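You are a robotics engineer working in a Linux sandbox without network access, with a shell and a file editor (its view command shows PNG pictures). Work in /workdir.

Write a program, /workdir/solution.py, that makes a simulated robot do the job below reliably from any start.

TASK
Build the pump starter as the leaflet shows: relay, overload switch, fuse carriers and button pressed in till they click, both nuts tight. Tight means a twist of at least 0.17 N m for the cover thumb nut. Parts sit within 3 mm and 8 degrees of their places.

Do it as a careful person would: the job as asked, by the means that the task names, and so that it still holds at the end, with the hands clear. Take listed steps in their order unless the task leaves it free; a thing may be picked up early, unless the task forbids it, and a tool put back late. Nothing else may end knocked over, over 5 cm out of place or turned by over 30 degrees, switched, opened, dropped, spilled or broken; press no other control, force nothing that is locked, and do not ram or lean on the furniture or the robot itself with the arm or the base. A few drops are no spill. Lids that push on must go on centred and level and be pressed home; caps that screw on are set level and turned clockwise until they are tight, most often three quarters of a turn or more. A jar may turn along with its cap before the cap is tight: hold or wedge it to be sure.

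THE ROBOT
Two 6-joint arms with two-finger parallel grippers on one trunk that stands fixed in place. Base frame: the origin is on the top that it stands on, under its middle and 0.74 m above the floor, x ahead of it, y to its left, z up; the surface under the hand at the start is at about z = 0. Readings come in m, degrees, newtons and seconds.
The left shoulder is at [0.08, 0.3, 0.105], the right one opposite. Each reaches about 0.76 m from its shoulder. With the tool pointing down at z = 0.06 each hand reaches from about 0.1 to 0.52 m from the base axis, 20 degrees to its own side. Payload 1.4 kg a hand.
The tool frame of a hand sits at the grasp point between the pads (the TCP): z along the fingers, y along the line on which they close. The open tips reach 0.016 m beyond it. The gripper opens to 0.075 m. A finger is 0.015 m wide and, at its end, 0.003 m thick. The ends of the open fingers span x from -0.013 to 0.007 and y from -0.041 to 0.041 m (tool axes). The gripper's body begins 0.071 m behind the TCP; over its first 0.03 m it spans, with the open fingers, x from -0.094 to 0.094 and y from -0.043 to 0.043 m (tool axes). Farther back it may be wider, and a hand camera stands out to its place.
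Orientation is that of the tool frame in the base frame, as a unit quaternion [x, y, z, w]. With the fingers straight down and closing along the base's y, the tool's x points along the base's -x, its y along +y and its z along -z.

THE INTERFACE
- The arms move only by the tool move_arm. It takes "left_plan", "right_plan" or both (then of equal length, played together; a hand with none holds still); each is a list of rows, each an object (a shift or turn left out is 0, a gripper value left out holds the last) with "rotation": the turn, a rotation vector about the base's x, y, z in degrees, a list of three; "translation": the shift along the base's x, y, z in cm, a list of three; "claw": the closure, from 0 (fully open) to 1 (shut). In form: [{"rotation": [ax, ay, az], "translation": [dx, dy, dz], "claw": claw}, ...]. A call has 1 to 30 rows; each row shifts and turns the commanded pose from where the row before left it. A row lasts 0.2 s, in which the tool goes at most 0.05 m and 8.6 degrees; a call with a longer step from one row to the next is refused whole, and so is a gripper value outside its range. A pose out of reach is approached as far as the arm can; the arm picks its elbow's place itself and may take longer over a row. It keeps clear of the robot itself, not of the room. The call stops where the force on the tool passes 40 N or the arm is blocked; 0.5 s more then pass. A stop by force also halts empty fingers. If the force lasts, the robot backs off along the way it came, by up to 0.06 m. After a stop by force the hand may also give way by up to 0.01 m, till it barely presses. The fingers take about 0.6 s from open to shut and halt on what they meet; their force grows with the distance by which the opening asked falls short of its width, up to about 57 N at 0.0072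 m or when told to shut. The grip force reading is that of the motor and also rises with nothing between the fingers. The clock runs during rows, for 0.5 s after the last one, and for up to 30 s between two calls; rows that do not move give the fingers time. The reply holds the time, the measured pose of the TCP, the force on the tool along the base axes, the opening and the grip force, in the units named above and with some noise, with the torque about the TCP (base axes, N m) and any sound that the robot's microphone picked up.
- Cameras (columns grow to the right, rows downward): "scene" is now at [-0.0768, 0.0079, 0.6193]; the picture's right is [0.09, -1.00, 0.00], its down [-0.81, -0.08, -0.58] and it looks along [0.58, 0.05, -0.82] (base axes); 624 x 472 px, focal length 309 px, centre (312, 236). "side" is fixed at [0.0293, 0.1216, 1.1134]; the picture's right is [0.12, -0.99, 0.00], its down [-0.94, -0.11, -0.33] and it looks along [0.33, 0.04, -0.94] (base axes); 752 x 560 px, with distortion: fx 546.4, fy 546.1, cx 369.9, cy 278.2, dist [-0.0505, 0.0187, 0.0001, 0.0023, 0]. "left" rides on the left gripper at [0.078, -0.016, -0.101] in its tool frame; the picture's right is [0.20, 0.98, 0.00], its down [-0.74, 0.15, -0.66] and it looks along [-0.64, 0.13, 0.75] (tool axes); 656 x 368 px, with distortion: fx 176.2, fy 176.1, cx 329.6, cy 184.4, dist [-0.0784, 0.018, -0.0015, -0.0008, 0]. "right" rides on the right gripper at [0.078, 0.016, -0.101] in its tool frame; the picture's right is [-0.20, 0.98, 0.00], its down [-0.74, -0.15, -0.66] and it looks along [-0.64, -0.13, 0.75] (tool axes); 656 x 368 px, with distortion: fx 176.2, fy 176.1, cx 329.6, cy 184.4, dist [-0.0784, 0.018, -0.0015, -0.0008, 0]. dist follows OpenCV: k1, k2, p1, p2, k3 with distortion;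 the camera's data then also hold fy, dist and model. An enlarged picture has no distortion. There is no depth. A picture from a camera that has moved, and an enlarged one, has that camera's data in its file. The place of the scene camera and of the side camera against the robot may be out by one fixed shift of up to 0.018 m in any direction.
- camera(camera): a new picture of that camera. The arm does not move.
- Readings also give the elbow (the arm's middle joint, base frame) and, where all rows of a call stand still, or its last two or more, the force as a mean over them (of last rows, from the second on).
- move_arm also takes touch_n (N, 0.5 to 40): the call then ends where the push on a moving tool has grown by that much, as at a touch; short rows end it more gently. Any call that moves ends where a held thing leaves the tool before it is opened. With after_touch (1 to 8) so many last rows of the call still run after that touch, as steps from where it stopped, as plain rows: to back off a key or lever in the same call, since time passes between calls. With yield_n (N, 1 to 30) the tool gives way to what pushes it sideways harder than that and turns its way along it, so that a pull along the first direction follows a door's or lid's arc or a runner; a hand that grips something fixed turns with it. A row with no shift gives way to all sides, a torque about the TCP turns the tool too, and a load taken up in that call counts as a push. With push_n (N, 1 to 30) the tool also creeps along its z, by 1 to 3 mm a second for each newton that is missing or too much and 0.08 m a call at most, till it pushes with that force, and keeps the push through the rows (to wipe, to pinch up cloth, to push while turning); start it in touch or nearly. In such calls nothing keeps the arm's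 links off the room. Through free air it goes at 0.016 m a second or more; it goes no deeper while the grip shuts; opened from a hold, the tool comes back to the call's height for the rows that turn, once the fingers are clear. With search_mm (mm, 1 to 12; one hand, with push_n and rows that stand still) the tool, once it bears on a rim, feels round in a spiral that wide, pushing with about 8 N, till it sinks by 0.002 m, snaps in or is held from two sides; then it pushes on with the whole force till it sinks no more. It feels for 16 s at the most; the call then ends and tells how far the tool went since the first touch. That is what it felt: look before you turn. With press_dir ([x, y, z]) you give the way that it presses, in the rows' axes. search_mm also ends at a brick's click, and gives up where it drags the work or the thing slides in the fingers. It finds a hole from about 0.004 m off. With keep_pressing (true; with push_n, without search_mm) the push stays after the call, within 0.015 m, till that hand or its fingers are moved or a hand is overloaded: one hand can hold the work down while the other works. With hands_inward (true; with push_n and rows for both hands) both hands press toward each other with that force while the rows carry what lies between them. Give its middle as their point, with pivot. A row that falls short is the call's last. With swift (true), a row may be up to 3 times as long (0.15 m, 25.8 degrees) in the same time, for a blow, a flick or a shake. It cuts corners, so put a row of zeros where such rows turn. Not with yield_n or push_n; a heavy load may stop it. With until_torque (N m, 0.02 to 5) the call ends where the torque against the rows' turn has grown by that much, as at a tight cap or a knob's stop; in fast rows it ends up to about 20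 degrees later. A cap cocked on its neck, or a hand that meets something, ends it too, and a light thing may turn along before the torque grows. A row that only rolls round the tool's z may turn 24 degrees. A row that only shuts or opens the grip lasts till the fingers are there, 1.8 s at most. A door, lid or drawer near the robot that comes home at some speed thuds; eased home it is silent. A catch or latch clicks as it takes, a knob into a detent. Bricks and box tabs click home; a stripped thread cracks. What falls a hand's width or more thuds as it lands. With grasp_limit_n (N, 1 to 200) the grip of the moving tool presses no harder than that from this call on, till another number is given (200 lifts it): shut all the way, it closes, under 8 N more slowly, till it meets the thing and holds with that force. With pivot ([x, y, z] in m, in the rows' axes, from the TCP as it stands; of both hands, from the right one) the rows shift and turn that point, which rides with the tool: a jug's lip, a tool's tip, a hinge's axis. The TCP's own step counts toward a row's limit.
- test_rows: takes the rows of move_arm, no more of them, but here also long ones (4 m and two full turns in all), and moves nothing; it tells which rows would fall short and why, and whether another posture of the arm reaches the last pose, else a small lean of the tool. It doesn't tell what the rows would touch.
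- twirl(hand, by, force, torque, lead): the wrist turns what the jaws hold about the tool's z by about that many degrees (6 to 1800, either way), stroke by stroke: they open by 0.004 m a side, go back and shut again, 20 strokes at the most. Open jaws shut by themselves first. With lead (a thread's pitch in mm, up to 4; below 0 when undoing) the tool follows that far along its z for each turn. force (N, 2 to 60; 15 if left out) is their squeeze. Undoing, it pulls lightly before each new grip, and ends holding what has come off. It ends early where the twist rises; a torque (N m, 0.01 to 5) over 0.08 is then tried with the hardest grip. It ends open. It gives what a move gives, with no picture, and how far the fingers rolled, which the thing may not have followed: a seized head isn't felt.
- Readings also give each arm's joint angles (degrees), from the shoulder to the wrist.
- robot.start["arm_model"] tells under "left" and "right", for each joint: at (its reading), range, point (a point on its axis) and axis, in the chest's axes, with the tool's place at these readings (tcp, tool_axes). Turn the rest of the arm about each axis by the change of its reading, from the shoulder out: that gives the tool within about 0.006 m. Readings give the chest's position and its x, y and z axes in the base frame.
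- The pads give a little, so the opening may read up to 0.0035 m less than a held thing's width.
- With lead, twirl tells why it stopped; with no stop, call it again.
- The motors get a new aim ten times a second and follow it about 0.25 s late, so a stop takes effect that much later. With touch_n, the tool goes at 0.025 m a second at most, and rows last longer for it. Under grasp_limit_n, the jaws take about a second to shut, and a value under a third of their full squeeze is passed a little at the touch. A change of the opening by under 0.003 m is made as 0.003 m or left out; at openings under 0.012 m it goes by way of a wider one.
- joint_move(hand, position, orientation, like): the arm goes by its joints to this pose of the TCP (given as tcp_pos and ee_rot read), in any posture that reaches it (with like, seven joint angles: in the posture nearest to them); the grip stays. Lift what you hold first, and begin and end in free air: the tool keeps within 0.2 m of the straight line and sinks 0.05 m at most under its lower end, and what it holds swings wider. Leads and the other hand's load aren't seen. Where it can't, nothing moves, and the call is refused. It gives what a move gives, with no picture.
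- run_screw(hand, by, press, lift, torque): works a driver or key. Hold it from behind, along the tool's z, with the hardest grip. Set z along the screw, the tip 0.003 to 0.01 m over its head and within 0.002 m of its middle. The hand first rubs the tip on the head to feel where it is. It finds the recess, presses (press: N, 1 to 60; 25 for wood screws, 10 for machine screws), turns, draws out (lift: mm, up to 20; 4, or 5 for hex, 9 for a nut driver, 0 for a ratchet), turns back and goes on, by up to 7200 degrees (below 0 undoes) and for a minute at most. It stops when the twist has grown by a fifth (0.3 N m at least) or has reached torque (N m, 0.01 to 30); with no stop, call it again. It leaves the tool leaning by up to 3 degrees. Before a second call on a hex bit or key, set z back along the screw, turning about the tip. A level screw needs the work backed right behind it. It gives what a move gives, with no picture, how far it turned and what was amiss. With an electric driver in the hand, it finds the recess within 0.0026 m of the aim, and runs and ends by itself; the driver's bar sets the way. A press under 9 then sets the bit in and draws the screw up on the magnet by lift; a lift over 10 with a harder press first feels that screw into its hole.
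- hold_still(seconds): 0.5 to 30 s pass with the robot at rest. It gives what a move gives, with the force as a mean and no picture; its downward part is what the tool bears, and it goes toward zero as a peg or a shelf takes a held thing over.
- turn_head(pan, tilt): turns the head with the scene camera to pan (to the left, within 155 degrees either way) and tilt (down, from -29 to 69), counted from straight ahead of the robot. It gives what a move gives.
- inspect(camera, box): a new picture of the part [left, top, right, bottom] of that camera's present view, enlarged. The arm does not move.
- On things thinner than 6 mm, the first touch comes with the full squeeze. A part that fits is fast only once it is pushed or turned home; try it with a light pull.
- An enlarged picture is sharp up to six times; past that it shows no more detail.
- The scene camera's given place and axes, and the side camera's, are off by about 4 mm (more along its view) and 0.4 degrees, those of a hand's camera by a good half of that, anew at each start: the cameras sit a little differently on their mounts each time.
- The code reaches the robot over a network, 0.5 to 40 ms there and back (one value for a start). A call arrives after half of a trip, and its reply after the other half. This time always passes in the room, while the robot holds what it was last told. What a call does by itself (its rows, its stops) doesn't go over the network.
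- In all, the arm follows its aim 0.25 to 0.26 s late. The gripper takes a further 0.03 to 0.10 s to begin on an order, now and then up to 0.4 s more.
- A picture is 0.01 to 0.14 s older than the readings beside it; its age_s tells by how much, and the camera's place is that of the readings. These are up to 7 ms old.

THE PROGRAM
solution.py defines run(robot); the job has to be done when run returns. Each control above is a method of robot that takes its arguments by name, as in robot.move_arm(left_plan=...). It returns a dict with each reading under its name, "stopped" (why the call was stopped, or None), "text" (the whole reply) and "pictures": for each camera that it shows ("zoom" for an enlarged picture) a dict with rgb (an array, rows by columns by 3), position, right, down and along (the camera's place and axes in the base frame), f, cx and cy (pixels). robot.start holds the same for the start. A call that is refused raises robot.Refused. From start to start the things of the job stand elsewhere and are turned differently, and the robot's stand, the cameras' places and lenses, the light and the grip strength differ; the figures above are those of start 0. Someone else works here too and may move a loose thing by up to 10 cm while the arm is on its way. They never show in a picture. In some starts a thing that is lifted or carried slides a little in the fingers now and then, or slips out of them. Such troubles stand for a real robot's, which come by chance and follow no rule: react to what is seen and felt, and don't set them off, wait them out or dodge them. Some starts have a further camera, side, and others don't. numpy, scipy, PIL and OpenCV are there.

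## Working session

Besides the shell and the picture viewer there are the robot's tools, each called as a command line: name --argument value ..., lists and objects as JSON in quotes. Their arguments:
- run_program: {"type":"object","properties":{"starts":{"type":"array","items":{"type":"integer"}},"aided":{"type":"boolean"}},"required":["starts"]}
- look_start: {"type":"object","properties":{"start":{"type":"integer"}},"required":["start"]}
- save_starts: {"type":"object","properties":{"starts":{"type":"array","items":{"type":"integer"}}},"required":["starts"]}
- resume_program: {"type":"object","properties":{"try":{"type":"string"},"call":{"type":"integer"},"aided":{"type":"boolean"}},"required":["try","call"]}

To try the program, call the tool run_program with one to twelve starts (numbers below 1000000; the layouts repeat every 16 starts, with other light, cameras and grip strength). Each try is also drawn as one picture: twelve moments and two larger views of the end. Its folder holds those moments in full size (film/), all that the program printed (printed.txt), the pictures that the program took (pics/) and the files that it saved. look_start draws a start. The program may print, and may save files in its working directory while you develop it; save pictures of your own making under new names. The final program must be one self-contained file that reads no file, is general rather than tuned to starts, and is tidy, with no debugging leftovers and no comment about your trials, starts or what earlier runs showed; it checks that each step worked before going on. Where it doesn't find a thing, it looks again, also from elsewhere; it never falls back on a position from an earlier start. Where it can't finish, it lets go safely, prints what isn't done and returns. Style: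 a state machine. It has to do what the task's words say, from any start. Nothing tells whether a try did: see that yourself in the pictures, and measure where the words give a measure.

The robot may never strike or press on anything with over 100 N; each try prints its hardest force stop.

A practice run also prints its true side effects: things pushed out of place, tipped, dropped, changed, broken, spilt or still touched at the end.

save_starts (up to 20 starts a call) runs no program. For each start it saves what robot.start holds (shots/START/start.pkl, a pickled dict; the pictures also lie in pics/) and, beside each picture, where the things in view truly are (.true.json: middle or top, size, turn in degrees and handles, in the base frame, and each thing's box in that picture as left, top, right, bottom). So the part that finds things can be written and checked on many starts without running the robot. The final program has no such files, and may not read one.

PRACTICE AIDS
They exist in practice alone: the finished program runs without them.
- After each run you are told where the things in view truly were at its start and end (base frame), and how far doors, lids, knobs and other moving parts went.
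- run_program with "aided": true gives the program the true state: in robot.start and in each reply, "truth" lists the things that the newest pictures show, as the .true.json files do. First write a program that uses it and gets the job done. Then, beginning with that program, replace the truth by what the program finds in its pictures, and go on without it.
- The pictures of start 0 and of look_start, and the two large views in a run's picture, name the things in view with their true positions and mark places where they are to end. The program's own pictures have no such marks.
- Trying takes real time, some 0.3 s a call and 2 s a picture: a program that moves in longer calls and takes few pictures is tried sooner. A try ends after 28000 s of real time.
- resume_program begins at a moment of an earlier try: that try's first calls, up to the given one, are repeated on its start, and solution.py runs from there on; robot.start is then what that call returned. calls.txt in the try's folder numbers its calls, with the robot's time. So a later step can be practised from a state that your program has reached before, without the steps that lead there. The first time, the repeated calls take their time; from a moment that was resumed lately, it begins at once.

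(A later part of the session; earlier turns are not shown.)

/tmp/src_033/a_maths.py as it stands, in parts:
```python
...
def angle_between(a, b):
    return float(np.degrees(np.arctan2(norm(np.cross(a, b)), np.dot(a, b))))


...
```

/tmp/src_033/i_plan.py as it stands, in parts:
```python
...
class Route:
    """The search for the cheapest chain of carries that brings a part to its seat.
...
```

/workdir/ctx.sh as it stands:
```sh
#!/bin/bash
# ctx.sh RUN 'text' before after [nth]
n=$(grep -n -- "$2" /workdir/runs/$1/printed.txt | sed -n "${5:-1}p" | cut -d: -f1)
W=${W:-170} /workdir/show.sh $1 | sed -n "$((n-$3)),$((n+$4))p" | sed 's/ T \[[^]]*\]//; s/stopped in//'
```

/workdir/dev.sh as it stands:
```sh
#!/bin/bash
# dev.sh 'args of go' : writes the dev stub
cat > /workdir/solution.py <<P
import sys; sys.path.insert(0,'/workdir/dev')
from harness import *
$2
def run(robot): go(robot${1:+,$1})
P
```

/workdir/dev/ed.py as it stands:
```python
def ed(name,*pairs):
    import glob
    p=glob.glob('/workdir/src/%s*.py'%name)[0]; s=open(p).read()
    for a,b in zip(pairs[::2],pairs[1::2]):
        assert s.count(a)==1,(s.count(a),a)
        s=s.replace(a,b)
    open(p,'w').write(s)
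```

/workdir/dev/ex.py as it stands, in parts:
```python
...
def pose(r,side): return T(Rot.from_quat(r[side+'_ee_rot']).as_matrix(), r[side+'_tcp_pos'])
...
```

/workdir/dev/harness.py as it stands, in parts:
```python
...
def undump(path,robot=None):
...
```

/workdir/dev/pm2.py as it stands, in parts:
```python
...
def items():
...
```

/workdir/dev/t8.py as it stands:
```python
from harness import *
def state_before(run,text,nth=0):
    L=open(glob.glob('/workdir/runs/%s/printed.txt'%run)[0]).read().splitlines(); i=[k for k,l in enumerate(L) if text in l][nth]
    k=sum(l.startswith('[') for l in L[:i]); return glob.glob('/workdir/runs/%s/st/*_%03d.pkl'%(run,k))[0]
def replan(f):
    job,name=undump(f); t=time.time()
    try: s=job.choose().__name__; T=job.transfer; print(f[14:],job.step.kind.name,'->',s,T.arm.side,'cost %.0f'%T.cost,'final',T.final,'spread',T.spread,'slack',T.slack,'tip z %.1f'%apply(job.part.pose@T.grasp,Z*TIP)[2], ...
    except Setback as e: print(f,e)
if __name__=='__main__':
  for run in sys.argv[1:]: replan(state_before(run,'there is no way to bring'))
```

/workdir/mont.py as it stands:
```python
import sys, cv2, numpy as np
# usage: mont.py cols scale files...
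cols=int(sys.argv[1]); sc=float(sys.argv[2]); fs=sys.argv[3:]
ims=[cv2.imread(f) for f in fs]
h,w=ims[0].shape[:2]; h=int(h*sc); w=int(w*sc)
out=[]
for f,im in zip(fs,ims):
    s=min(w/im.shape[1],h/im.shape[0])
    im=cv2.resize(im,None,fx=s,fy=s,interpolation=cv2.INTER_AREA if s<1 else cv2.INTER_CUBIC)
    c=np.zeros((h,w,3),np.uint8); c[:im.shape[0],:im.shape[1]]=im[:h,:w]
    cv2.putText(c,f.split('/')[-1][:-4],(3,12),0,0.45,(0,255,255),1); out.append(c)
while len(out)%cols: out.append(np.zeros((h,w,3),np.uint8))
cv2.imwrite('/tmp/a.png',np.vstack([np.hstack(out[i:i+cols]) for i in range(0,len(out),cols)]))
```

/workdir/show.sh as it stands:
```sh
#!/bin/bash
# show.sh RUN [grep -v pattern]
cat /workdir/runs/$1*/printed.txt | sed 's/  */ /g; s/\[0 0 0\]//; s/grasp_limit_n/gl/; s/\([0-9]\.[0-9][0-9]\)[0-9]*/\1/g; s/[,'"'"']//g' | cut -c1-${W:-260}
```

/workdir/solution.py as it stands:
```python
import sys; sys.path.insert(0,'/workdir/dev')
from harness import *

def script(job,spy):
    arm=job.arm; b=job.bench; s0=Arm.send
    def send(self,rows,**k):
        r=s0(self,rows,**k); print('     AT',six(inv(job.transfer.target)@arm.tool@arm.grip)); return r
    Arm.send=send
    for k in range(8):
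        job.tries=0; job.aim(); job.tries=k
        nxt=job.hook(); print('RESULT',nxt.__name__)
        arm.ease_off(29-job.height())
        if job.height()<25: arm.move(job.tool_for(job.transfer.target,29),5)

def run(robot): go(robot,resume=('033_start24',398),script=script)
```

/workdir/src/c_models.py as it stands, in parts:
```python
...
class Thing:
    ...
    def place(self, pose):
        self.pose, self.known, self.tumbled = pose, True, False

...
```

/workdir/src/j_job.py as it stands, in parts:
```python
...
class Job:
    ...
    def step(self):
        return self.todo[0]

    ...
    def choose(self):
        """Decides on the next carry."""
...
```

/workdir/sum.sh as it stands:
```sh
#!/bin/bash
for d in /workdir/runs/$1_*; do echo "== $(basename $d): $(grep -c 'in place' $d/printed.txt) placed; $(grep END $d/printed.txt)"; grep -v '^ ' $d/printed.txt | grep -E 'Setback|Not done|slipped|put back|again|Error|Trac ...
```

```bash
cd /workdir; cat > /tmp/f.sh <<'E'
grep -v '^      fit' $1/printed.txt | grep -v '^ *$' | awk '/^ #/{match($0,/F \[[^]]*\]/); f=substr($0,RSTART,RLENGTH); n=$3; next} /AT/{print $0,n,f; next} /AIM/{next} {print}' | tr -s ' ' | cut -c1-110
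E
bash /tmp/f.sh runs/036_start24 | head -90
```

```text
[400] 4s HOOK grommet 
 AT [ 3.11 -2.49 26.51 -0.2 -11.98 -0.35] n5 F [8.3, -10.6, 1.2]
 AT [ 0.49 -0.06 27.75 -0.29 -13.58 -0.01] n3 F [3.4, -5.1, 1.6]
 AT [ 0.05 -0.31 21.25 -0.04 -13.89 -0.03] n8 F [1.2, -2.0, 0.3]
 AT [ 0.17 -0.28 18.3 0.15 -14.19 0.04] n5 F [1.9, -2.1, 2.8]
 AT [ 0.06 -0.45 9.5 0. -0.11 -0.11] n24 F [-1.2, 2.8, 0.1]
RESULT w
 AT [-0.76 -1.17 22.85 -0.11 0.06 -0.1 ] n6 F [-2.2, 1.8, -1.3]
 AT [ 1.24 -0.01 33.62 0.17 -0.35 -0.09] n2 F [-8.3, 12.3, -4.1]
[409] 24s HOOK grommet 
 AT [ 0.42 -0.35 26.92 0.34 -11.38 0.03] n6 F [3.1, -4.4, 1.4]
 AT [ 0.59 0.61 28.28 0.08 -13.54 0.13] n1 F [2.6, -3.0, 1.5]
 AT [ 1.93 0.89 22.8 -0.05 -14.39 0.05] n8 F [2.1, -3.3, 2.5]
 AT [ 2.15 1.02 22.83 0.25 -14.75 0. ] n5 F [3.4, -4.5, 4.6]
RESULT w
 AT [ 2.38 1.05 29.79 -0.12 -14.26 0.07] n4 F [-0.5, 1.6, -0.9]
[416] 36s HOOK grommet 
 AT [ 2.43 -1.52 28.29 -0.07 -13.86 -0.23] n4 F [4.6, -2.7, 0.8]
 AT [ 1.06 1.06 27.42 0.11 -14. -0.1 ] n4 F [1.6, -2.7, 3.1]
 AT [ -0.68 -1.37 27.47 -0.16 -13.85 0.26] n4 F [-6.0, 8.8, -3.0]
 AT [ -0.02 0.06 30.13 0.11 -14.07 0.06] n4 F [-0.9, 1.6, -1.2]
 AT [ 2.43 1.35 30.72 0.26 -14.45 -0.09] n4 F [4.7, -6.8, 0.7]
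 AT [ 0.24 -0.23 24.59 -0.24 -13.75 0.07] n5 F [1.3, -1.6, 0.1]
 AT [ -0.3 -0.22 27.83 -0.08 -13.81 0.09] n6 F [4.3, -7.0, 0.9]
 AT [ 1.25 0.38 20.73 0.13 -14.28 -0.41] n12 F [2.3, -0.7, 1.6]
 AT [ 1.62 0.94 18.34 0.2 -14.34 -0.39] n4 F [-0.1, -1.6, 4.6]
 AT [-0.08 -0.16 8.4 0. -0.06 0.11] n23 F [-1.6, 4.8, -1.4]
RESULT w
 AT [-0.92 -0.6 26.89 -0.14 -0. 0.12] n6 F [-1.2, 1.8, -0.1]
[429] 62s HOOK grommet 
 AT [ 1.72 -1.47 26.39 0.33 -11.34 -0.16] n2 F [4.9, -5.6, 2.5]
 AT [ -0.5 0.01 27.11 -0.3 -13.54 -0.14] n2 F [4.5, -5.5, 0.8]
 AT [ -0.1 -0.06 27.54 0. -14.11 0.13] n3 F [-3.6, 6.0, -2.6]
 AT [ 2.29 -0.58 21.67 0.09 -14.12 -0.29] n9 F [-1.6, 3.3, -1.8]
 AT [ 2.87 -0.29 19.09 0.32 -14.58 -0.05] n4 F [2.7, -2.5, 3.3]
 AT [ 0.67 -0.66 9.19 -0.16 0.21 -0.34] n25 F [-2.9, 6.2, -1.1]
RESULT w
 AT [ 1.06 -1.09 27.35 -0.16 0.19 -0.34] n6 F [-7.6, 12.9, -3.7]
[438] 82s HOOK grommet 
 AT [ 1.75 0.3 26.79 0.35 -11.61 -0.02] n3 F [5.0, -6.8, 2.0]
 AT [ -0.3 -0.56 26.86 -0.11 -13.14 0.08] n2 F [0.8, -2.6, 0.0]
 AT [ 0.26 -0.32 27.74 -0.11 -13.97 -0.06] n1 F [-4.4, 3.9, -2.3]
 AT [ 0.71 -0. 21.68 0.13 -14.28 -0.11] n10 F [-0.1, -0.6, 0.7]
 AT [ 1.45 0.74 18.88 0.27 -14.46 -0.12] n4 F [-0.7, 0.2, 1.7]
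 AT [-0.27 -0.65 9.09 -0.07 -0.04 0.05] n24 F [1.4, -0.3, 1.3]
RESULT w
 AT [-0.57 -1.02 26.72 -0.25 0.23 0.08] n5 F [-5.9, 9.2, -4.1]
[447] 99s HOOK grommet 
 AT [ 1.54 -1.22 26.36 0.41 -11.74 -0.08] n2 F [5.4, -6.7, 0.4]
 AT [ -0.05 -0.17 27.66 -0.07 -13.43 -0.01] n2 F [1.7, -2.7, 0.6]
 AT [ 0.28 -0.49 27.11 -0.32 -13.79 0.01] n1 F [-5.6, 6.8, -3.0]
 AT [ 1.24 -0.16 21.15 0.04 -14.21 -0.1 ] n8 F [-0.3, -0.1, -0.1]
 AT [ 1.45 0.02 18.77 0.2 -14.43 -0.13] n5 F [3.3, -2.2, 4.7]
 AT [ 0.44 -0.7 9.15 0.14 -0.28 -0.21] n24 F [-1.8, 1.9, 0.4]
RESULT w
 AT [ 0.77 -0.91 26.88 -0.06 -0.04 -0.13] n6 F [-0.6, 1.1, -1.7]
[456] 116s HOOK grommet 
 AT [ 2.28 0.97 27.54 0.37 -11.53 0.03] n3 F [3.8, -5.8, 1.9]
 AT [ -0.37 -0.4 27.06 -0.23 -13.68 -0.05] n2 F [7.0, -9.8, 2.4]
 AT [ -0.47 -0.61 28.23 0.01 -14. 0.05] n3 F [1.7, -1.7, -0.2]
 AT [ 0.25 -0.22 29.07 -0.08 -13.98 0.04] n2 F [-7.3, 7.9, -3.4]
 AT [ 2.07 0.75 22.63 0.18 -14.28 -0.05] n11 F [-0.9, 1.1, -0.4]
 AT [ 2.33 0.99 18.29 0.16 -14.33 0.07] n4 F [0.2, 0.0, 2.0]
 AT [-0.01 -0.24 9.01 0.27 -0.45 -0.15] n24 F [-0.7, 2.1, 0.5]
RESULT w
 AT [-0.07 -0.56 25.67 0.1 -0.22 -0.14] n5 F [-1.6, 2.5, -2.2]
[466] 136s HOOK grommet 
 AT [ 1.8 -0.85 28.39 0.51 -11.43 -0.15] n2 F [5.6, -7.6, 2.5]
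 AT [ 0.13 -0.51 27.09 -0.34 -13.69 0.08] n2 F [6.5, -9.1, 1.7]
 AT [ 0.23 -0.4 26.8 -0.33 -13.63 -0.02] n2 F [-0.3, -0.2, -1.3]
 AT [ 0.84 0.15 20.68 0.19 -14.35 0.02] n7 F [1.9, -1.6, 0.6]
 AT [ 0.47 -0.09 18.28 0.24 -14.42 0.01] n5 F [1.1, -1.2, 3.5]
 AT [-0.09 -0.08 8.49 -0.02 0.04 0.07] n24 F [-2.2, 4.1, -1.0]
RESULT w
 AT [-0.11 -0.39 27.03 0.07 -0.1 0.07] n6 F [-7.2, 11.4, -4.1]
END 149s calls 473
```

```bash
cd /workdir; grep -E '^\[|Setback|put back' runs/033_start16/printed.txt | awk -F'[][]' '$2>540 && $2<915 || /Setback|put back/' | cut -c1-100 | awk '{k=$3; if(k!=p) print; p=k}' | head -50; grep -E '^\[|Setback|put back' runs/033_start23/printed.txt | grep -B3 -A1 'put back' | cut -c1-100; ./ctx.sh 033_start23 'put back' 14 0 1 | cut -c1-120
```

```text
[544] 1741s TIGHTEN thumb nut [2.21 1.16 0.01]
[556] 1766s CHECK thumb nut 
[559] 1770s CHOOSE thumb nut 
[559] 1782s APPROACH thumb nut left cost 14 final True tilt 12
[569] 1806s CHOOSE thumb nut 
[569] 1806s LOOK_ROUND thumb nut 
[633] 1932s CHOOSE thumb nut 
[633] 1944s APPROACH thumb nut right cost 15 final True tilt 12
[643] 1970s CHOOSE thumb nut 
[643] 1970s LOOK_ROUND thumb nut 
[681] 2047s CHOOSE thumb nut 
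[681] 2059s APPROACH thumb nut left cost 20 final True tilt 12
[691] 2083s CHOOSE thumb nut 
[691] 2083s LOOK_ROUND thumb nut 
[755] 2206s CHOOSE thumb nut 
[755] 2226s APPROACH thumb nut right cost 21 final True tilt 12
[765] 2259s CHOOSE thumb nut 
[765] 2259s LOOK_ROUND thumb nut 
[819] 2352s CHOOSE thumb nut 
[819] 2401s APPROACH thumb nut right cost 25 final False tilt 18
[831] 2462s CHOOSE thumb nut 
[831] 2462s LOOK_ROUND thumb nut 
[900] 2603s CHOOSE thumb nut 
[900] 2616s APPROACH thumb nut right cost 20 final True tilt 32
[904] 2633s GRIP thumb nut 
[909] 2642s CHOOSE thumb nut 
[909] 2642s PRESENT thumb nut right cost 8 final True tilt 33
[89] 336s CHOOSE relay 
[89] 349s APPROACH relay right cost 22 final False tilt 46
[96] 375s GRIP relay 
The relay can't be made out in the fingers, and is put back.
[106] 390s CHOOSE relay 
[106] 407s APPROACH relay left cost 22 final False tilt 46
[113] 432s GRIP relay 
The relay can't be made out in the fingers, and is put back.
[124] 449s CHOOSE relay 
--
[128] 466s CHOOSE relay 
[128] 473s APPROACH relay right cost 28 final False tilt 46
[133] 491s GRIP relay 
The relay can't be made out in the fingers, and is put back.
[144] 509s CHOOSE relay 
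 #94 r n19 [-26.6 487.8 -93.5] -> t199 [486.2 57.4 81. ] F [-2.7 -3.2 -0.2] g44.1/0 
 fit 0096_2_relay 0.91 [ 0.31 -0.58 -0.43 0.3 0.17 0.36] 
 fit 0096_3_capac 0.91 [ 0.61 -2.6 -0.05 0. 0. -0.17] 
[96] 375s GRIP relay 
 #97 r n3 [ 4.3 -12.1 -35.8] -> t201 [492.1 45.4 47.1] F [2.3 2.7 1.5] g44.1/0 
 #98 r n4 [ -4.9 5.9 -23.6] -> t202 [488.4 49.5 23.5] F [5.8 4.1 0.9] g44.1/0 
 #99 r n1  [1.0] {gl: 45.0} -> t203 [488.4 49.2 22. ] F [2.09 1.64 0.66] g27.1/42 
 #100 r n5 [ 2.9 -3. 36.7] -> t205 [487.4 45.1 47.9] F [0.6 2.2 -2.6] g27.1/43 
 fit 0101_4_relay 0.16 [-1.83 -0.15 -1.47 -0.15 -3.06 0.29] 
 fit 0101_5_relay 0.01 [-0.01 0.07 0.5 -0.03 -0.14 0.01] 
 fit 0101_6_relay 0.02 [-0.69 0.03 -0.16 -0.01 -0.74 0. ] 
 fit 0101_7_relay 0.18 [ 1.84 -0.39 -0.24 0.15 7.31 0.3 ] 
 fit 0101_8_relay 0.15 [ 1.19 -0.05 -4.58 0.1 -10.57 -0.05] 
 fit 0101_9_relay 0.10 [ 0.08 -0.31 1.58 -0.03 0.65 0.01] 
The relay cant be made out in the fingers and is put back.
```

```bash
cd /workdir; ls runs/033_start16/fits/ | grep jpg | awk -F_ '$1>559 && $1<905' | tr '\n' ' '; grep -E 'fit 0(56|64|68|76|82|83|90)._._thumb' runs/033_start16/printed.txt | cut -c1-80; python mont.py 3 0.62 runs/033_start23/fits/0101_4_relay.jpg $(ls runs/033_start23/fits/011[6-9]*relay.jpg | head -1) $(ls runs/033_start23/fits/013[6-9]*relay.jpg | head -1) $(ls runs/033_start16/fits/056[3-9]*thumb.jpg | head -1)  $(ls runs/033_start16/fits/06[34]*thumb.jpg | head -1) $(ls runs/033_start16/fits/090[0-4]*thumb.jpg | head -1)
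```

```text
0563_8_thumb.jpg 0637_9_thumb.jpg 0685_0_thumb.jpg 0759_1_thumb.jpg 0825_2_thumb.jpg 0904_3_thumb.jpg       fit 0563_8_thumb 0.00 [-0.  0.  0.  0.  0.  0.] 
      fit 0685_0_thumb 0.00 [ 0.  0.  0.  0.  0. -0.] 
      fit 0825_2_thumb 0.16 [ 0.36  1.3   3.06 -0.09  0.12  0.07] 
      fit 0904_3_thumb 0.60 [-0.26  0.16  0.05  1.2   1.03 -0.73] 
      fit 0909_4_thumb 0.85 [-1.61  3.31  0.57 -0.3   0.02 -0.04] 
      fit 0909_5_thumb 0.85 [-1.27  2.74 -0.96 -0.89 -0.32 -0.04] 
```

View /tmp/a.png

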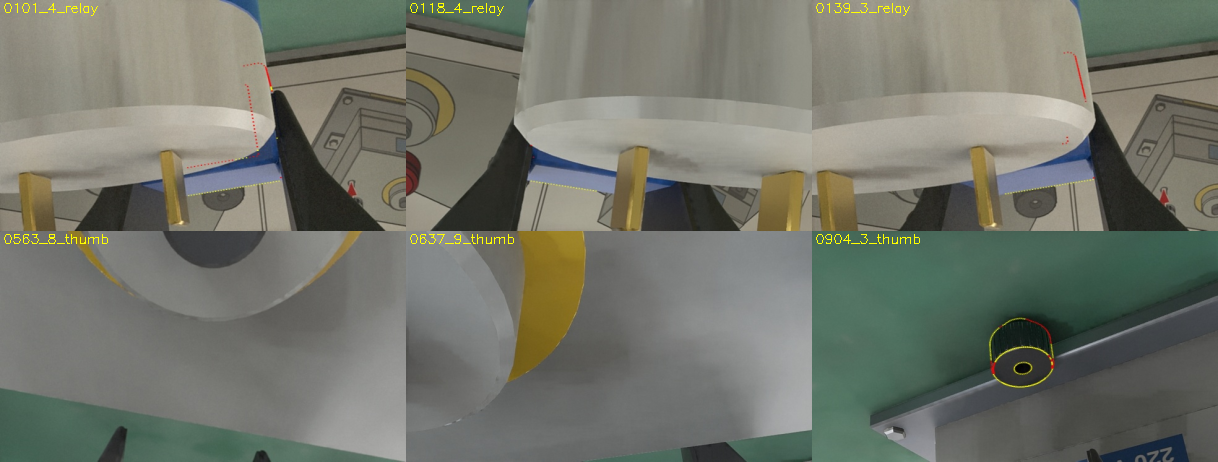

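```bash
cd /workdir/dev; export OMP_NUM_THREADS=1 OPENBLAS_NUM_THREADS=1; python - <<'E'
from ed import ed
ed('i_','''    def check(self, place, hold):
        """Adds the cost of being cramped to a pair."""
''','''    def is_hidden(self, arm, tool, place):
        """Whether something would hide the part from the hand's camera, before or after it is taken up."""
        eye, middle = (tool @ arm.mount)[:3, 3], place[:3, 3]
        lines = [np.linspace(eye + HOVER[0] * Z, middle, 40)[:-3], np.linspace(eye, middle, 30) + PICK_LIFT * Z]
        return self.trees[arm].query(np.vstack(lines), distance_upper_bound=7)[0].min() < 7

    def check(self, place, hold):
        """Adds the cost of being cramped or blind to a pair."""
''','''        if seated and self.step.kind is NUT and cost < np.inf:
''','''        if not seated and cost < np.inf:
            cost += BLIND * self.is_hidden(arm, tool, self.places[place])
        if seated and self.step.kind is NUT and cost < np.inf:
''','''        self.seats = len(''','''        self.trees = {arm: cKDTree(cloud) for arm, cloud in self.clouds.items()}
        self.seats = len(''','SLANTED, SHALLOW = 32.0, 8.0, 4.0, 4.5','SLANTED, SHALLOW, BLIND = 32.0, 8.0, 4.0, 4.5, 14.0')
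E
cat > t19.py <<'E'
from t8 import *
for run,call in (('033_start16',559),('033_start23',89)):
    for f in sorted(glob.glob('/workdir/runs/%s/st/%04d_*.pkl'%(run,call))):
        job,name=undump(f)
        if name=='choose':
            replan(f); job.choose(); T=job.transfer; print('tilt',angle_between((job.part.pose@T.grasp)[:3,2],-Z), Route(job.bench,job.step,job.part).is_hidden(T.arm,job.part.pose@T.grasp,job.part.pose))
E
python t19.py
```

```text
033_start16/st/0559_162.pkl thumb nut -> approach right cost 19 final True spread 16.0 slack 0.0 tip z 8.1 12s
tilt 32.00000000000001 False
033_start23/st/0089_013.pkl relay -> approach left cost 32 final False spread 16.0 slack 0.0 tip z 9.7 4s
tilt 24.000000000000007 False
```

```bash
cd /workdir; rm -rf /tmp/src_037; cp -r src /tmp/src_037; ./dev.sh ""; cat solution.py; df -h /workdir | tail -1; du -sh runs
```

```text
import sys; sys.path.insert(0,'/workdir/dev')
from harness import *

def run(robot): go(robot)
/dev/vda        252G   19G   63G  23% /
17G	runs
```

run_program --starts '[29,46,31,33,32,34,35,36,39,40,42,44]'

```text
start 29: the program ran to its end; ended at 1295 s after 731 calls; force stops 0; side effects: none; picture: runs/037_start29/film.png
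truly, at the start (base frame, m): run capacitor middle [0.383, 0.06, 0.031], turned 121.0 degrees; terminal block middle [0.215, -0.005, 0.011], turned 98.0 degrees; cable grommet middle [0.095, 0.172, 0.011], turned 10.0 degrees; cable grommet middle [0.426, 0.114, 0.011], turned 102.0 degrees; starter cover middle [0.401, -0.311, 0.032], turned 4.0 degrees; start relay middle [0.48, 0.1, 0.011], turned -104.0 degrees; overload switch middle [0.264, -0.188, 0.009], turned 111.0 degrees; fuse carrier middle [0.479, 0.008, 0.007], turned -71.0 degrees; fuse carrier middle [0.44, 0.195, 0.007], turned -93.0 degrees; cover thumb nut middle [0.239, -0.073, 0.009], turned -159.0 degrees; cover thumb nut middle [0.394, -0.504, 0.009], turned 136.0 degrees; stop button middle [0.151, -0.232, 0.008], turned 123.0 degrees; leaflet middle [0.686, -0.051, 0.133], turned -93.0 degrees
truly, at the end (base frame, m): run capacitor middle [0.395, -0.066, 0.043], turned 120.0 degrees; terminal block middle [0.353, -0.079, 0.023], turned 89.0 degrees; cable grommet middle [0.318, -0.096, 0.028], turned 90.0 degrees; cable grommet middle [0.318, -0.062, 0.028], turned 91.0 degrees; starter cover middle [0.37, -0.111, 0.072], turned 90.0 degrees; start relay middle [0.396, -0.112, 0.031], turned -90.0 degrees; overload switch middle [0.397, -0.154, 0.032], turned 90.0 degrees; fuse carrier middle [0.347, -0.158, 0.027], turned 90.0 degrees; fuse carrier middle [0.347, -0.128, 0.027], turned -90.0 degrees; cover thumb nut middle [0.37, -0.177, 0.088], turned -163.0 degrees; cover thumb nut middle [0.37, -0.043, 0.088], turned 149.0 degrees; stop button middle [0.37, -0.111, 0.104], turned -90.0 degrees

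start 46: the program ran to its end; ended at 1340 s after 741 calls; force stops 0; side effects: none; picture: runs/037_start46/film.png
truly, at the start (base frame, m): run capacitor middle [0.466, 0.261, 0.031], turned 163.0 degrees; terminal block middle [0.108, 0.074, 0.011], turned -57.0 degrees; cable grommet middle [0.314, 0.184, 0.011], turned 38.0 degrees; cable grommet middle [0.367, 0.431, 0.011], turned 54.0 degrees; starter cover middle [0.304, -0.196, 0.032], turned -20.0 degrees; start relay middle [0.234, -0.07, 0.011], turned 87.0 degrees; overload switch middle [0.538, 0.267, 0.009], turned -33.0 degrees; fuse carrier middle [0.183, 0.276, 0.007], turned 59.0 degrees; fuse carrier middle [0.451, 0.048, 0.007], turned 167.0 degrees; cover thumb nut middle [0.268, -0.333, 0.009], turned -10.0 degrees; cover thumb nut middle [0.116, -0.003, 0.009], turned -17.0 degrees; stop button middle [0.169, 0.023, 0.008], turned 113.0 degrees; leaflet middle [0.629, -0.01, 0.133], turned -91.0 degrees
truly, at the end (base frame, m): terminal block middle [0.303, 0.071, 0.023], turned -90.0 degrees; cable grommet middle [0.268, 0.088, 0.028], turned -90.0 degrees; cable grommet middle [0.268, 0.054, 0.028], turned -90.0 degrees; starter cover middle [0.321, 0.039, 0.072], turned -90.0 degrees; start relay middle [0.346, 0.038, 0.031], turned -90.0 degrees; overload switch middle [0.347, -0.004, 0.032], turned 90.0 degrees; fuse carrier middle [0.297, 0.022, 0.027], turned -90.0 degrees; fuse carrier middle [0.297, -0.008, 0.028], turned 90.0 degrees; cover thumb nut middle [0.32, -0.027, 0.088], turned -24.0 degrees; cover thumb nut middle [0.32, 0.107, 0.088], turned 57.0 degrees; stop button middle [0.321, 0.039, 0.104], turned 53.0 degrees

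start 31: the program ran to its end; ended at 1338 s after 728 calls; force stops 0; side effects: none; picture: runs/037_start31/film.png
truly, at the start (base frame, m): run capacitor middle [0.48, -0.137, 0.031], turned -33.0 degrees; terminal block middle [0.42, 0.106, 0.011], turned -101.0 degrees; cable grommet middle [0.258, 0.027, 0.011], turned -121.0 degrees; cable grommet middle [0.185, 0.172, 0.011], turned -54.0 degrees; starter cover middle [0.195, -0.154, 0.032], turned -102.0 degrees; start relay middle [0.464, -0.06, 0.011], turned -37.0 degrees; overload switch middle [0.305, 0.167, 0.009], turned -86.0 degrees; fuse carrier middle [0.454, 0.298, 0.007], turned 120.0 degrees; fuse carrier middle [0.354, 0.113, 0.007], turned -177.0 degrees; cover thumb nut middle [0.171, -0.004, 0.009], turned 126.0 degrees; cover thumb nut middle [0.423, -0.317, 0.009], turned 149.0 degrees; stop button middle [0.359, -0.405, 0.008], turned 74.0 degrees; leaflet middle [0.648, -0.196, 0.133], turned -85.0 degrees
truly, at the end (base frame, m): run capacitor middle [0.395, -0.066, 0.043], turned 149.0 degrees; terminal block middle [0.353, -0.079, 0.023], turned -90.0 degrees; cable grommet middle [0.319, -0.062, 0.028], turned -90.0 degrees; cable grommet middle [0.319, -0.096, 0.028], turned -90.0 degrees; starter cover middle [0.37, -0.111, 0.072], turned -90.0 degrees; start relay middle [0.396, -0.112, 0.031], turned -90.0 degrees; overload switch middle [0.397, -0.154, 0.032], turned -90.0 degrees; fuse carrier middle [0.347, -0.158, 0.027], turned 90.0 degrees; fuse carrier middle [0.347, -0.128, 0.027], turned -90.0 degrees; cover thumb nut middle [0.37, -0.043, 0.088], turned 80.0 degrees; cover thumb nut middle [0.37, -0.177, 0.088], turned -147.0 degrees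; stop button middle [0.37, -0.111, 0.104], turned -62.0 degrees

start 33: the program ran to its end; ended at 1397 s after 722 calls; force stops 0; side effects: none; picture: runs/037_start33/film.png
truly, at the start (base frame, m): run capacitor middle [0.123, 0.051, 0.031], turned 79.0 degrees; terminal block middle [0.333, 0.555, 0.011], turned -55.0 degrees; cable grommet middle [0.215, 0.358, 0.011], turned -98.0 degrees; cable grommet middle [0.182, 0.131, 0.011], turned 58.0 degrees; starter cover middle [0.339, -0.033, 0.032], turned -5.0 degrees; start relay middle [0.219, 0.236, 0.011], turned -176.0 degrees; overload switch middle [0.343, 0.281, 0.009], turned 85.0 degrees; fuse carrier middle [0.366, 0.397, 0.007], turned -96.0 degrees; fuse carrier middle [0.464, 0.397, 0.007], turned -134.0 degrees; cover thumb nut middle [0.179, -0.242, 0.009], turned 90.0 degrees; cover thumb nut middle [0.176, 0.004, 0.009], turned 47.0 degrees; stop button middle [0.194, -0.083, 0.008], turned 98.0 degrees; leaflet middle [0.633, 0.164, 0.133], turned -90.0 degrees
truly, at the end (base frame, m): run capacitor middle [0.345, 0.184, 0.043], turned -10.0 degrees; terminal block middle [0.303, 0.171, 0.023], turned 90.0 degrees; cable grommet middle [0.268, 0.188, 0.028], turned 90.0 degrees; cable grommet middle [0.268, 0.154, 0.028], turned 90.0 degrees; starter cover middle [0.321, 0.141, 0.072], turned 90.0 degrees; start relay middle [0.346, 0.138, 0.031], turned 90.0 degrees; overload switch middle [0.347, 0.096, 0.032], turned 90.0 degrees; fuse carrier middle [0.297, 0.122, 0.027], turned 90.0 degrees; cover thumb nut middle [0.32, 0.073, 0.088], turned 156.0 degrees; cover thumb nut middle [0.32, 0.207, 0.088], turned 156.0 degrees; stop button middle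 [0.321, 0.141, 0.104], turned 11.0 degrees

start 32: the program ran to its end; ended at 1345 s after 743 calls; force stops 0; side effects: none; picture: runs/037_start32/film.png
truly, at the start (base frame, m): run capacitor middle [0.505, 0.277, 0.031], turned 12.0 degrees; terminal block middle [0.397, 0.207, 0.011], turned 154.0 degrees; cable grommet middle [0.504, 0.134, 0.011], turned -146.0 degrees; cable grommet middle [0.459, 0.109, 0.011], turned 121.0 degrees; starter cover middle [0.24, -0.116, 0.032], turned -131.0 degrees; start relay middle [0.385, 0.335, 0.011], turned 153.0 degrees; overload switch middle [0.341, 0.422, 0.009], turned -15.0 degrees; fuse carrier middle [0.473, 0.224, 0.007], turned -145.0 degrees; fuse carrier middle [0.286, 0.261, 0.007], turned 115.0 degrees; cover thumb nut middle [0.394, 0.038, 0.009], turned -100.0 degrees; cover thumb nut middle [0.367, -0.025, 0.009], turned 103.0 degrees; stop button middle [0.194, 0.087, 0.008], turned 29.0 degrees; leaflet middle [0.522, -0.149, 0.133], turned -133.0 degrees
truly, at the end (base frame, m): run capacitor middle [0.374, 0.098, 0.043], turned -79.0 degrees; terminal block middle [0.335, 0.118, 0.023], turned 45.0 degrees; cable grommet middle [0.323, 0.156, 0.028], turned -134.0 degrees; cable grommet middle [0.299, 0.131, 0.028], turned -135.0 degrees; starter cover middle [0.326, 0.086, 0.072], turned -135.0 degrees; start relay middle [0.343, 0.065, 0.031], turned -134.0 degrees; overload switch middle [0.313, 0.035, 0.032], turned -135.0 degrees; fuse carrier middle [0.275, 0.067, 0.027], turned -135.0 degrees; fuse carrier middle [0.296, 0.088, 0.027], turned -135.0 degrees; cover thumb nut middle [0.278, 0.037, 0.088], turned 146.0 degrees; cover thumb nut middle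 [0.373, 0.132, 0.088], turned 69.0 degrees; stop button middle [0.326, 0.086, 0.104], turned -16.0 degrees

start 34: the program ran to its end; ended at 1301 s after 700 calls; force stops 0; side effects: none; picture: runs/037_start34/film.png
truly, at the start (base frame, m): run capacitor middle [0.386, 0.21, 0.031], turned -80.0 degrees; terminal block middle [0.204, -0.083, 0.011], turned -15.0 degrees; cable grommet middle [0.441, 0.077, 0.011], turned 28.0 degrees; cable grommet middle [0.208, 0.054, 0.011], turned 175.0 degrees; starter cover middle [0.455, -0.355, 0.032], turned -84.0 degrees; start relay middle [0.487, -0.184, 0.011], turned -109.0 degrees; overload switch middle [0.378, 0.059, 0.009], turned 50.0 degrees; fuse carrier middle [0.463, -0.078, 0.007], turned -75.0 degrees; fuse carrier middle [0.519, 0.011, 0.007], turned 109.0 degrees; cover thumb nut middle [0.237, -0.132, 0.009], turned -154.0 degrees; cover thumb nut middle [0.289, -0.392, 0.009], turned 151.0 degrees; stop button middle [0.217, -0.316, 0.008], turned -73.0 degrees; leaflet middle [0.686, -0.077, 0.133], turned -91.0 degrees
truly, at the end (base frame, m): run capacitor middle [0.395, -0.066, 0.043], turned -139.0 degrees; terminal block middle [0.353, -0.079, 0.023], turned -90.0 degrees; cable grommet middle [0.319, -0.096, 0.028], turned -90.0 degrees; cable grommet middle [0.318, -0.062, 0.028], turned -90.0 degrees; starter cover middle [0.37, -0.111, 0.072], turned -90.0 degrees; start relay middle [0.396, -0.112, 0.031], turned -90.0 degrees; overload switch middle [0.397, -0.154, 0.032], turned 89.0 degrees; fuse carrier middle [0.347, -0.128, 0.027], turned 90.0 degrees; fuse carrier middle [0.347, -0.158, 0.027], turned -90.0 degrees; cover thumb nut middle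 [0.37, -0.177, 0.088], turned 179.0 degrees; cover thumb nut middle [0.37, -0.043, 0.088], turned 175.0 degrees; stop button middle [0.37, -0.111, 0.104], turned -46.0 degrees

start 35: the program ran to its end; ended at 369 s after 112 calls; force stops 0; side effects: sb relay is still touched; picture: runs/037_start35/film.png
truly, at the start (base frame, m): run capacitor middle [0.344, 0.104, 0.031], turned 129.0 degrees; terminal block middle [0.238, 0.162, 0.011], turned 76.0 degrees; cable grommet middle [0.236, 0.067, 0.011], turned -96.0 degrees; cable grommet middle [0.423, 0.165, 0.011], turned -131.0 degrees; starter cover middle [0.283, -0.498, 0.032], turned 158.0 degrees; start relay middle [0.139, 0.243, 0.011], turned -136.0 degrees; overload switch middle [0.472, 0.103, 0.009], turned 58.0 degrees; fuse carrier middle [0.258, -0.085, 0.007], turned 130.0 degrees; fuse carrier middle [0.248, 0.291, 0.007], turned 114.0 degrees; cover thumb nut middle [0.483, -0.223, 0.009], turned -142.0 degrees; cover thumb nut middle [0.275, -0.306, 0.009], turned 129.0 degrees; stop button middle [0.389, -0.298, 0.008], turned -119.0 degrees; leaflet middle [0.68, -0.16, 0.133], turned -93.0 degrees
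truly, at the end (base frame, m): run capacitor middle [0.344, 0.104, 0.031], turned 129.0 degrees; terminal block middle [0.353, -0.079, 0.023], turned 90.0 degrees; cable grommet middle [0.236, 0.067, 0.011], turned -96.0 degrees; cable grommet middle [0.423, 0.165, 0.011], turned -131.0 degrees; starter cover middle [0.283, -0.498, 0.032], turned 158.0 degrees; start relay middle [-0.14, -0.503, 0.164], turned -138.0 degrees; overload switch middle [0.472, 0.103, 0.009], turned 58.0 degrees; fuse carrier middle [0.258, -0.085, 0.007], turned 130.0 degrees; fuse carrier middle [0.248, 0.291, 0.007], turned 114.0 degrees; cover thumb nut middle [0.483, -0.223, 0.009], turned -142.0 degrees; cover thumb nut middle [0.275, -0.306, 0.009], turned 129.0 degrees; stop button middle [0.389, -0.298, 0.008], turned -119.0 degrees

start 36: the program ran to its end; ended at 1328 s after 731 calls; force stops 0; side effects: none; picture: runs/037_start36/film.png
truly, at the start (base frame, m): run capacitor middle [0.127, -0.022, 0.031], turned -112.0 degrees; terminal block middle [0.393, 0.12, 0.011], turned -119.0 degrees; cable grommet middle [0.091, 0.167, 0.011], turned -133.0 degrees; cable grommet middle [0.199, -0.024, 0.011], turned 23.0 degrees; starter cover middle [0.359, -0.362, 0.032], turned 3.0 degrees; start relay middle [0.241, 0.374, 0.011], turned 36.0 degrees; overload switch middle [0.48, 0.185, 0.009], turned -15.0 degrees; fuse carrier middle [0.309, 0.299, 0.007], turned -113.0 degrees; fuse carrier middle [0.136, 0.224, 0.007], turned -90.0 degrees; cover thumb nut middle [0.325, -0.209, 0.009], turned -43.0 degrees; cover thumb nut middle [0.164, -0.436, 0.009], turned -45.0 degrees; stop button middle [0.181, -0.381, 0.008], turned 93.0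 degrees; leaflet middle [0.619, -0.081, 0.133], turned -87.0 degrees
truly, at the end (base frame, m): run capacitor middle [0.345, -0.016, 0.043], turned 21.0 degrees; terminal block middle [0.303, -0.029, 0.023], turned 90.0 degrees; cable grommet middle [0.269, -0.046, 0.028], turned -90.0 degrees; cable grommet middle [0.268, -0.012, 0.028], turned 90.0 degrees; starter cover middle [0.319, -0.06, 0.072], turned 90.0 degrees; start relay middle [0.346, -0.062, 0.031], turned 90.0 degrees; overload switch middle [0.347, -0.104, 0.032], turned -90.0 degrees; fuse carrier middle [0.297, -0.078, 0.027], turned 90.0 degrees; fuse carrier middle [0.297, -0.108, 0.027], turned 90.0 degrees; cover thumb nut middle [0.32, 0.007, 0.088], turned -47.0 degrees; cover thumb nut middle [0.32, -0.127, 0.088], turned -125.0 degrees; stop button middle [0.319, -0.06, 0.104], turned 166.0 degrees

start 39: the program ran to its end; ended at 1255 s after 673 calls; force stops 0; side effects: none; picture: runs/037_start39/film.png
truly, at the start (base frame, m): run capacitor middle [0.41, 0.034, 0.031], turned -83.0 degrees; terminal block middle [0.278, 0.013, 0.011], turned -70.0 degrees; cable grommet middle [0.194, 0.063, 0.011], turned -37.0 degrees; cable grommet middle [0.143, 0.034, 0.011], turned 77.0 degrees; starter cover middle [0.339, -0.37, 0.032], turned 145.0 degrees; start relay middle [0.498, 0.051, 0.011], turned 9.0 degrees; overload switch middle [0.488, -0.072, 0.009], turned 178.0 degrees; fuse carrier middle [0.309, 0.195, 0.007], turned -7.0 degrees; fuse carrier middle [0.326, 0.289, 0.007], turned 69.0 degrees; cover thumb nut middle [0.227, -0.052, 0.009], turned -153.0 degrees; cover thumb nut middle [0.41, -0.247, 0.009], turned 66.0 degrees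; stop button middle [0.266, -0.104, 0.008], turned -103.0 degrees; leaflet middle [0.653, -0.037, 0.133], turned -89.0 degrees
truly, at the end (base frame, m): run capacitor middle [0.395, -0.066, 0.043], turned -140.0 degrees; terminal block middle [0.353, -0.079, 0.023], turned -89.0 degrees; cable grommet middle [0.318, -0.062, 0.028], turned -90.0 degrees; cable grommet middle [0.318, -0.096, 0.028], turned 89.0 degrees; starter cover middle [0.371, -0.109, 0.072], turned -90.0 degrees; start relay middle [0.396, -0.112, 0.031], turned -90.0 degrees; overload switch middle [0.397, -0.154, 0.032], turned -90.0 degrees; fuse carrier middle [0.347, -0.128, 0.027], turned -90.0 degrees; fuse carrier middle [0.347, -0.158, 0.027], turned 90.0 degrees; cover thumb nut middle [0.37, -0.177, 0.088], turned 148.0 degrees; cover thumb nut middle [0.37, -0.043, 0.088], turned 153.0 degrees; stop button middle [0.371, -0.109, 0.104], turned 28.0 degrees

start 40: the program ran to its end; ended at 1372 s after 747 calls; force stops 0; side effects: none; picture: runs/037_start40/film.png
truly, at the start (base frame, m): run capacitor middle [0.242, -0.227, 0.031], turned 104.0 degrees; terminal block middle [0.516, 0.127, 0.011], turned -128.0 degrees; cable grommet middle [0.354, 0.161, 0.011], turned -126.0 degrees; cable grommet middle [0.295, 0.17, 0.011], turned 136.0 degrees; starter cover middle [0.431, -0.34, 0.032], turned 56.0 degrees; start relay middle [0.23, 0.003, 0.011], turned 1.0 degrees; overload switch middle [0.493, 0.211, 0.009], turned -39.0 degrees; fuse carrier middle [0.462, 0.06, 0.007], turned -168.0 degrees; fuse carrier middle [0.482, -0.142, 0.007], turned -93.0 degrees; cover thumb nut middle [0.272, -0.17, 0.009], turned -84.0 degrees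; cover thumb nut middle [0.537, -0.185, 0.009], turned 161.0 degrees; stop button middle [0.299, -0.293, 0.008], turned 72.0 degrees; leaflet middle [0.681, -0.147, 0.133], turned -87.0 degrees
truly, at the end (base frame, m): run capacitor middle [0.395, -0.066, 0.043], turned -154.0 degrees; terminal block middle [0.353, -0.079, 0.023], turned 90.0 degrees; cable grommet middle [0.318, -0.096, 0.028], turned 90.0 degrees; cable grommet middle [0.318, -0.062, 0.028], turned 90.0 degrees; starter cover middle [0.371, -0.109, 0.072], turned 90.0 degrees; start relay middle [0.395, -0.112, 0.031], turned 90.0 degrees; overload switch middle [0.397, -0.154, 0.032], turned 90.0 degrees; fuse carrier middle [0.347, -0.158, 0.027], turned 90.0 degrees; fuse carrier middle [0.347, -0.128, 0.028], turned 90.0 degrees; cover thumb nut middle [0.37, -0.177, 0.088], turned 48.0 degrees; cover thumb nut middle [0.37, -0.043, 0.088], turned 128.0 degrees; stop button middle [0.371, -0.109, 0.104], turned 128.0 degrees

start 42: the program ran to its end; ended at 1343 s after 719 calls; force stops 0; side effects: none; picture: runs/037_start42/film.png
truly, at the start (base frame, m): run capacitor middle [0.369, 0.087, 0.031], turned -11.0 degrees; terminal block middle [0.499, 0.011, 0.011], turned -14.0 degrees; cable grommet middle [0.123, 0.075, 0.011], turned 73.0 degrees; cable grommet middle [0.337, 0.222, 0.011], turned -135.0 degrees; starter cover middle [0.372, -0.371, 0.032], turned -98.0 degrees; start relay middle [0.498, -0.132, 0.011], turned -19.0 degrees; overload switch middle [0.377, 0.019, 0.009], turned -99.0 degrees; fuse carrier middle [0.259, 0.083, 0.007], turned 57.0 degrees; fuse carrier middle [0.354, 0.317, 0.007], turned -49.0 degrees; cover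 thumb nut middle [0.186, -0.076, 0.009], turned -68.0 degrees; cover thumb nut middle [0.504, -0.242, 0.009], turned 7.0 degrees; stop button middle [0.396, -0.244, 0.008], turned -165.0 degrees; leaflet middle [0.685, -0.186, 0.133], turned -90.0 degrees
truly, at the end (base frame, m): run capacitor middle [0.395, -0.066, 0.043], turned -71.0 degrees; terminal block middle [0.353, -0.079, 0.023], turned -90.0 degrees; cable grommet middle [0.319, -0.062, 0.028], turned 89.0 degrees; cable grommet middle [0.319, -0.096, 0.028], turned 90.0 degrees; starter cover middle [0.37, -0.11, 0.072], turned -90.0 degrees; start relay middle [0.396, -0.112, 0.031], turned -90.0 degrees; overload switch middle [0.397, -0.154, 0.032], turned 90.0 degrees; fuse carrier middle [0.347, -0.128, 0.027], turned 90.0 degrees; fuse carrier middle [0.347, -0.158, 0.028], turned -90.0 degrees; cover thumb nut middle [0.37, -0.043, 0.088], turned -86.0 degrees; cover thumb nut middle [0.37, -0.177, 0.088], turned 80.0 degrees; stop button middle [0.37, -0.11, 0.104], turned 74.0 degrees

start 44: the program ran to its end; ended at 1174 s after 648 calls; force stops 0; side effects: none; picture: runs/037_start44/film.png
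truly, at the start (base frame, m): run capacitor middle [0.417, -0.074, 0.031], turned 92.0 degrees; terminal block middle [0.362, -0.028, 0.011], turned -71.0 degrees; cable grommet middle [0.274, 0.124, 0.011], turned 101.0 degrees; cable grommet middle [0.409, 0.149, 0.011], turned -120.0 degrees; starter cover middle [0.423, -0.478, 0.032], turned 177.0 degrees; start relay middle [0.263, -0.181, 0.011], turned 117.0 degrees; overload switch middle [0.252, 0.193, 0.009], turned 22.0 degrees; fuse carrier middle [0.201, -0.072, 0.007], turned 81.0 degrees; fuse carrier middle [0.162, -0.154, 0.007], turned 175.0 degrees; cover thumb nut middle [0.273, -0.281, 0.009], turned 144.0 degrees; stop button middle [0.535, -0.246, 0.008], turned 179.0 degrees; leaflet middle [0.68, -0.193, 0.133], turned -92.0 degrees
truly, at the end (base frame, m): run capacitor middle [0.395, -0.166, 0.043], turned -118.0 degrees; terminal block middle [0.353, -0.179, 0.023], turned 90.0 degrees; cable grommet middle [0.319, -0.162, 0.028], turned 90.0 degrees; cable grommet middle [0.319, -0.196, 0.028], turned -90.0 degrees; starter cover middle [0.371, -0.21, 0.072], turned -90.0 degrees; start relay middle [0.396, -0.212, 0.031], turned 90.0 degrees; overload switch middle [0.397, -0.254, 0.032], turned -90.0 degrees; fuse carrier middle [0.347, -0.228, 0.027], turned 90.0 degrees; fuse carrier middle [0.347, -0.258, 0.027], turned -90.0 degrees; cover thumb nut middle [0.37, -0.277, 0.088], turned 111.0 degrees; cover thumb nut middle [0.37, -0.143, 0.088], turned -51.0 degrees; stop button middle [0.371, -0.21, 0.104], turned 116.0 degrees
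```

```bash
cd /workdir; ./sum.sh 037; W=170 ./show.sh 037_start35 | sed 's/ T \[[^]]*\]//' | sed -n '/APPROACH relay/,$p' | cut -c1-170 | head -70
```

```text
== 037_start29: 12 placed; END 1905s calls 731
== 037_start31: 12 placed; END 2039s calls 728
== 037_start32: 12 placed; END 2150s calls 743
== 037_start33: 12 placed; END 2252s calls 722
== 037_start34: 12 placed; END 1991s calls 700
== 037_start35: 1 placed; END 929s calls 112
     11 Setback: a pose is out of reach
      1 Not done: relay, overload switch, fuse carrier, fuse carrier, capacitor, grommet, grommet, cover, thumb nut, thumb nut, button.
      1 Setback: a pose is out of reach
== 037_start36: 12 placed; END 2120s calls 731
== 037_start39: 12 placed; END 1895s calls 673
== 037_start40: 12 placed; END 2063s calls 747
== 037_start42: 12 placed; END 2076s calls 719
      1 Setback: the fingers missed the fuse carrier
== 037_start44: 12 placed; END 1847s calls 648
== 037_start46: 12 placed; END 2217s calls 741
[81] 380s APPROACH relay right cost 40 final False tilt 90
 #82 r n1  [0.28] {gl: 200} -> t173 [-141.1 -498.8 183.9] F [2.23 1.85 -2.72] g54.0/0 
 #83 l n30 [-125.1 678.1 146.3] -> t180 [228.5 605.7 211.6] F [4.6 6.0 5.9] g19.9/0 
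 #84 l n16 [-366.4 -105.6 -30.2] -> t183 [-140.3 500.4 181. ] F [-0.4 1.5 1.0] g19.9/0 
 #85 r n30 [634.7 127.6 -13.5] -> t190 [ 491.6 -371.2 171.4] F [7.1 -2.7 4.1] g54.0/0 
 #86 r n27 [-347.5 612.9 -91.7] -> t196 [144.4 241.2 81.5] F [-5.8 -14.1 -2.5] g54.0/0 
 fit 0088_1_relay 0.93 [-1.03 -1.88 0.04 0.09 0.29 0.09] 
[88] 415s CHOOSE relay 
[88] 434s APPROACH relay right cost 39 final False tilt 90
 #89 r n1  [0.28] {gl: 200} -> t214 [146. 241.1 82.2] F [-1.42 -2.71 -0.41] g54.0/0 
 #90 r n2 [ 5. -4.2 -0.4] -> t215 [148.2 236.8 74.9] F [-0.5 -3.4 0.6] g54.0/0 
 fit 0092_2_relay 0.93 [-0.07 -0.7 0.17 -0.23 0.15 0.12] 
[92] 449s GRIP relay 
 #93 r n2 [ -6.1 3.6 -23.8] -> t216 [147.7 240.9 59. ] F [5.0 12.0 0.5] g54.0/0 
 #94 r n4 [ -2.3 -1.1 -28.9] -> t217 [144.3 239.5 29.1] F [-1.1 -1.3 0.3] g54.0/0 
 #95 r n1  [1.0] {gl: 45.0} -> t219 [144.4 240.2 29. ] F [-0.2 -1.47 0.27] g37.2/42 
 #96 r n5 [ 4.4 -0.8 36.5] -> t220 [146.2 237.9 53.6] F [-0.7 0.4 -2.6] g37.2/42 
 fit 0097_3_relay 0.71 [ 0.09 -0.57 -0.01 0. 0.11 0.43] 
 fit 0097_4_relay 0.72 [-0.06 -0.5 0.01 -0. 0.12 0.51] 
 fit 0097_5_relay 0.71 [-1.88 0.79 -0.01 -0.01 0.14 10.49] 
 fit 0097_6_relay 0.62 [-1.03 -3.68 0.03 0.18 0. -8.02] 
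 fit 0097_7_relay 0.84 [-0.91 3.46 0.03 -0.03 0.26 18.48] 
[97] 456s CHOOSE relay 
[97] 461s SET_DOWN relay right cost 30 final False tilt 90
 #98 r n6 [ -15.1 -145.3 24.6] -> t227 [130.6 93.5 84.5] F [1.5 2.4 0.5] g37.2/41 
 fit 0100_8_relay 0.72 [-0.77 -0.39 -0.01 0.11 0.3 3. ] 
 fit 0100_9_relay 0.71 [-1.06 -0.31 -0.01 0.05 0.43 3.15] 
 fit 0100_0_relay 0.53 [-1.39 1.38 0.12 0.46 0.02 7.28] 
 fit 0100_1_relay 0.72 [-2.57 -1.15 0.01 0.1 0.4 -5.59] 
 fit 0100_2_relay 0.82 [-1.47 4.9 -0.28 -0.76 -0.28 -8.61] 
[100] 478s CHOOSE relay 
[100] 495s PUT_BACK relay 
Setback: a pose is out of reach
[100] 495s RECOVER relay 
[101] 510s CHOOSE relay 
[101] 530s PUT_BACK relay 
Setback: a pose is out of reach
[101] 530s RECOVER relay 
[102] 548s CHOOSE relay 
[102] 562s PUT_BACK relay 
Setback: a pose is out of reach
[102] 562s RECOVER relay 
[103] 580s CHOOSE relay 
[103] 598s PUT_BACK relay 
Setback: a pose is out of reach
[103] 598s RECOVER relay 
[104] 612s CHOOSE relay 
[104] 634s PUT_BACK relay 
Setback: a pose is out of reach
[104] 634s RECOVER relay 
[105] 653s CHOOSE relay 
[105] 684s PUT_BACK relay 
Setback: a pose is out of reach
[105] 684s RECOVER relay 
[106] 700s CHOOSE relay 
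[106] 736s PUT_BACK relay 
Setback: a pose is out of reach
[106] 737s RECOVER relay 
[107] 752s CHOOSE relay 
[107] 766s PUT_BACK relay 
Setback: a pose is out of reach
[107] 766s RECOVER relay 
[108] 779s CHOOSE relay 
[108] 807s PUT_BACK relay 
Setback: a pose is out of reach
[108] 807s RECOVER relay 
[109] 817s CHOOSE relay 
[109] 859s PUT_BACK relay 
Setback: a pose is out of reach
[109] 859s RECOVER relay 
```

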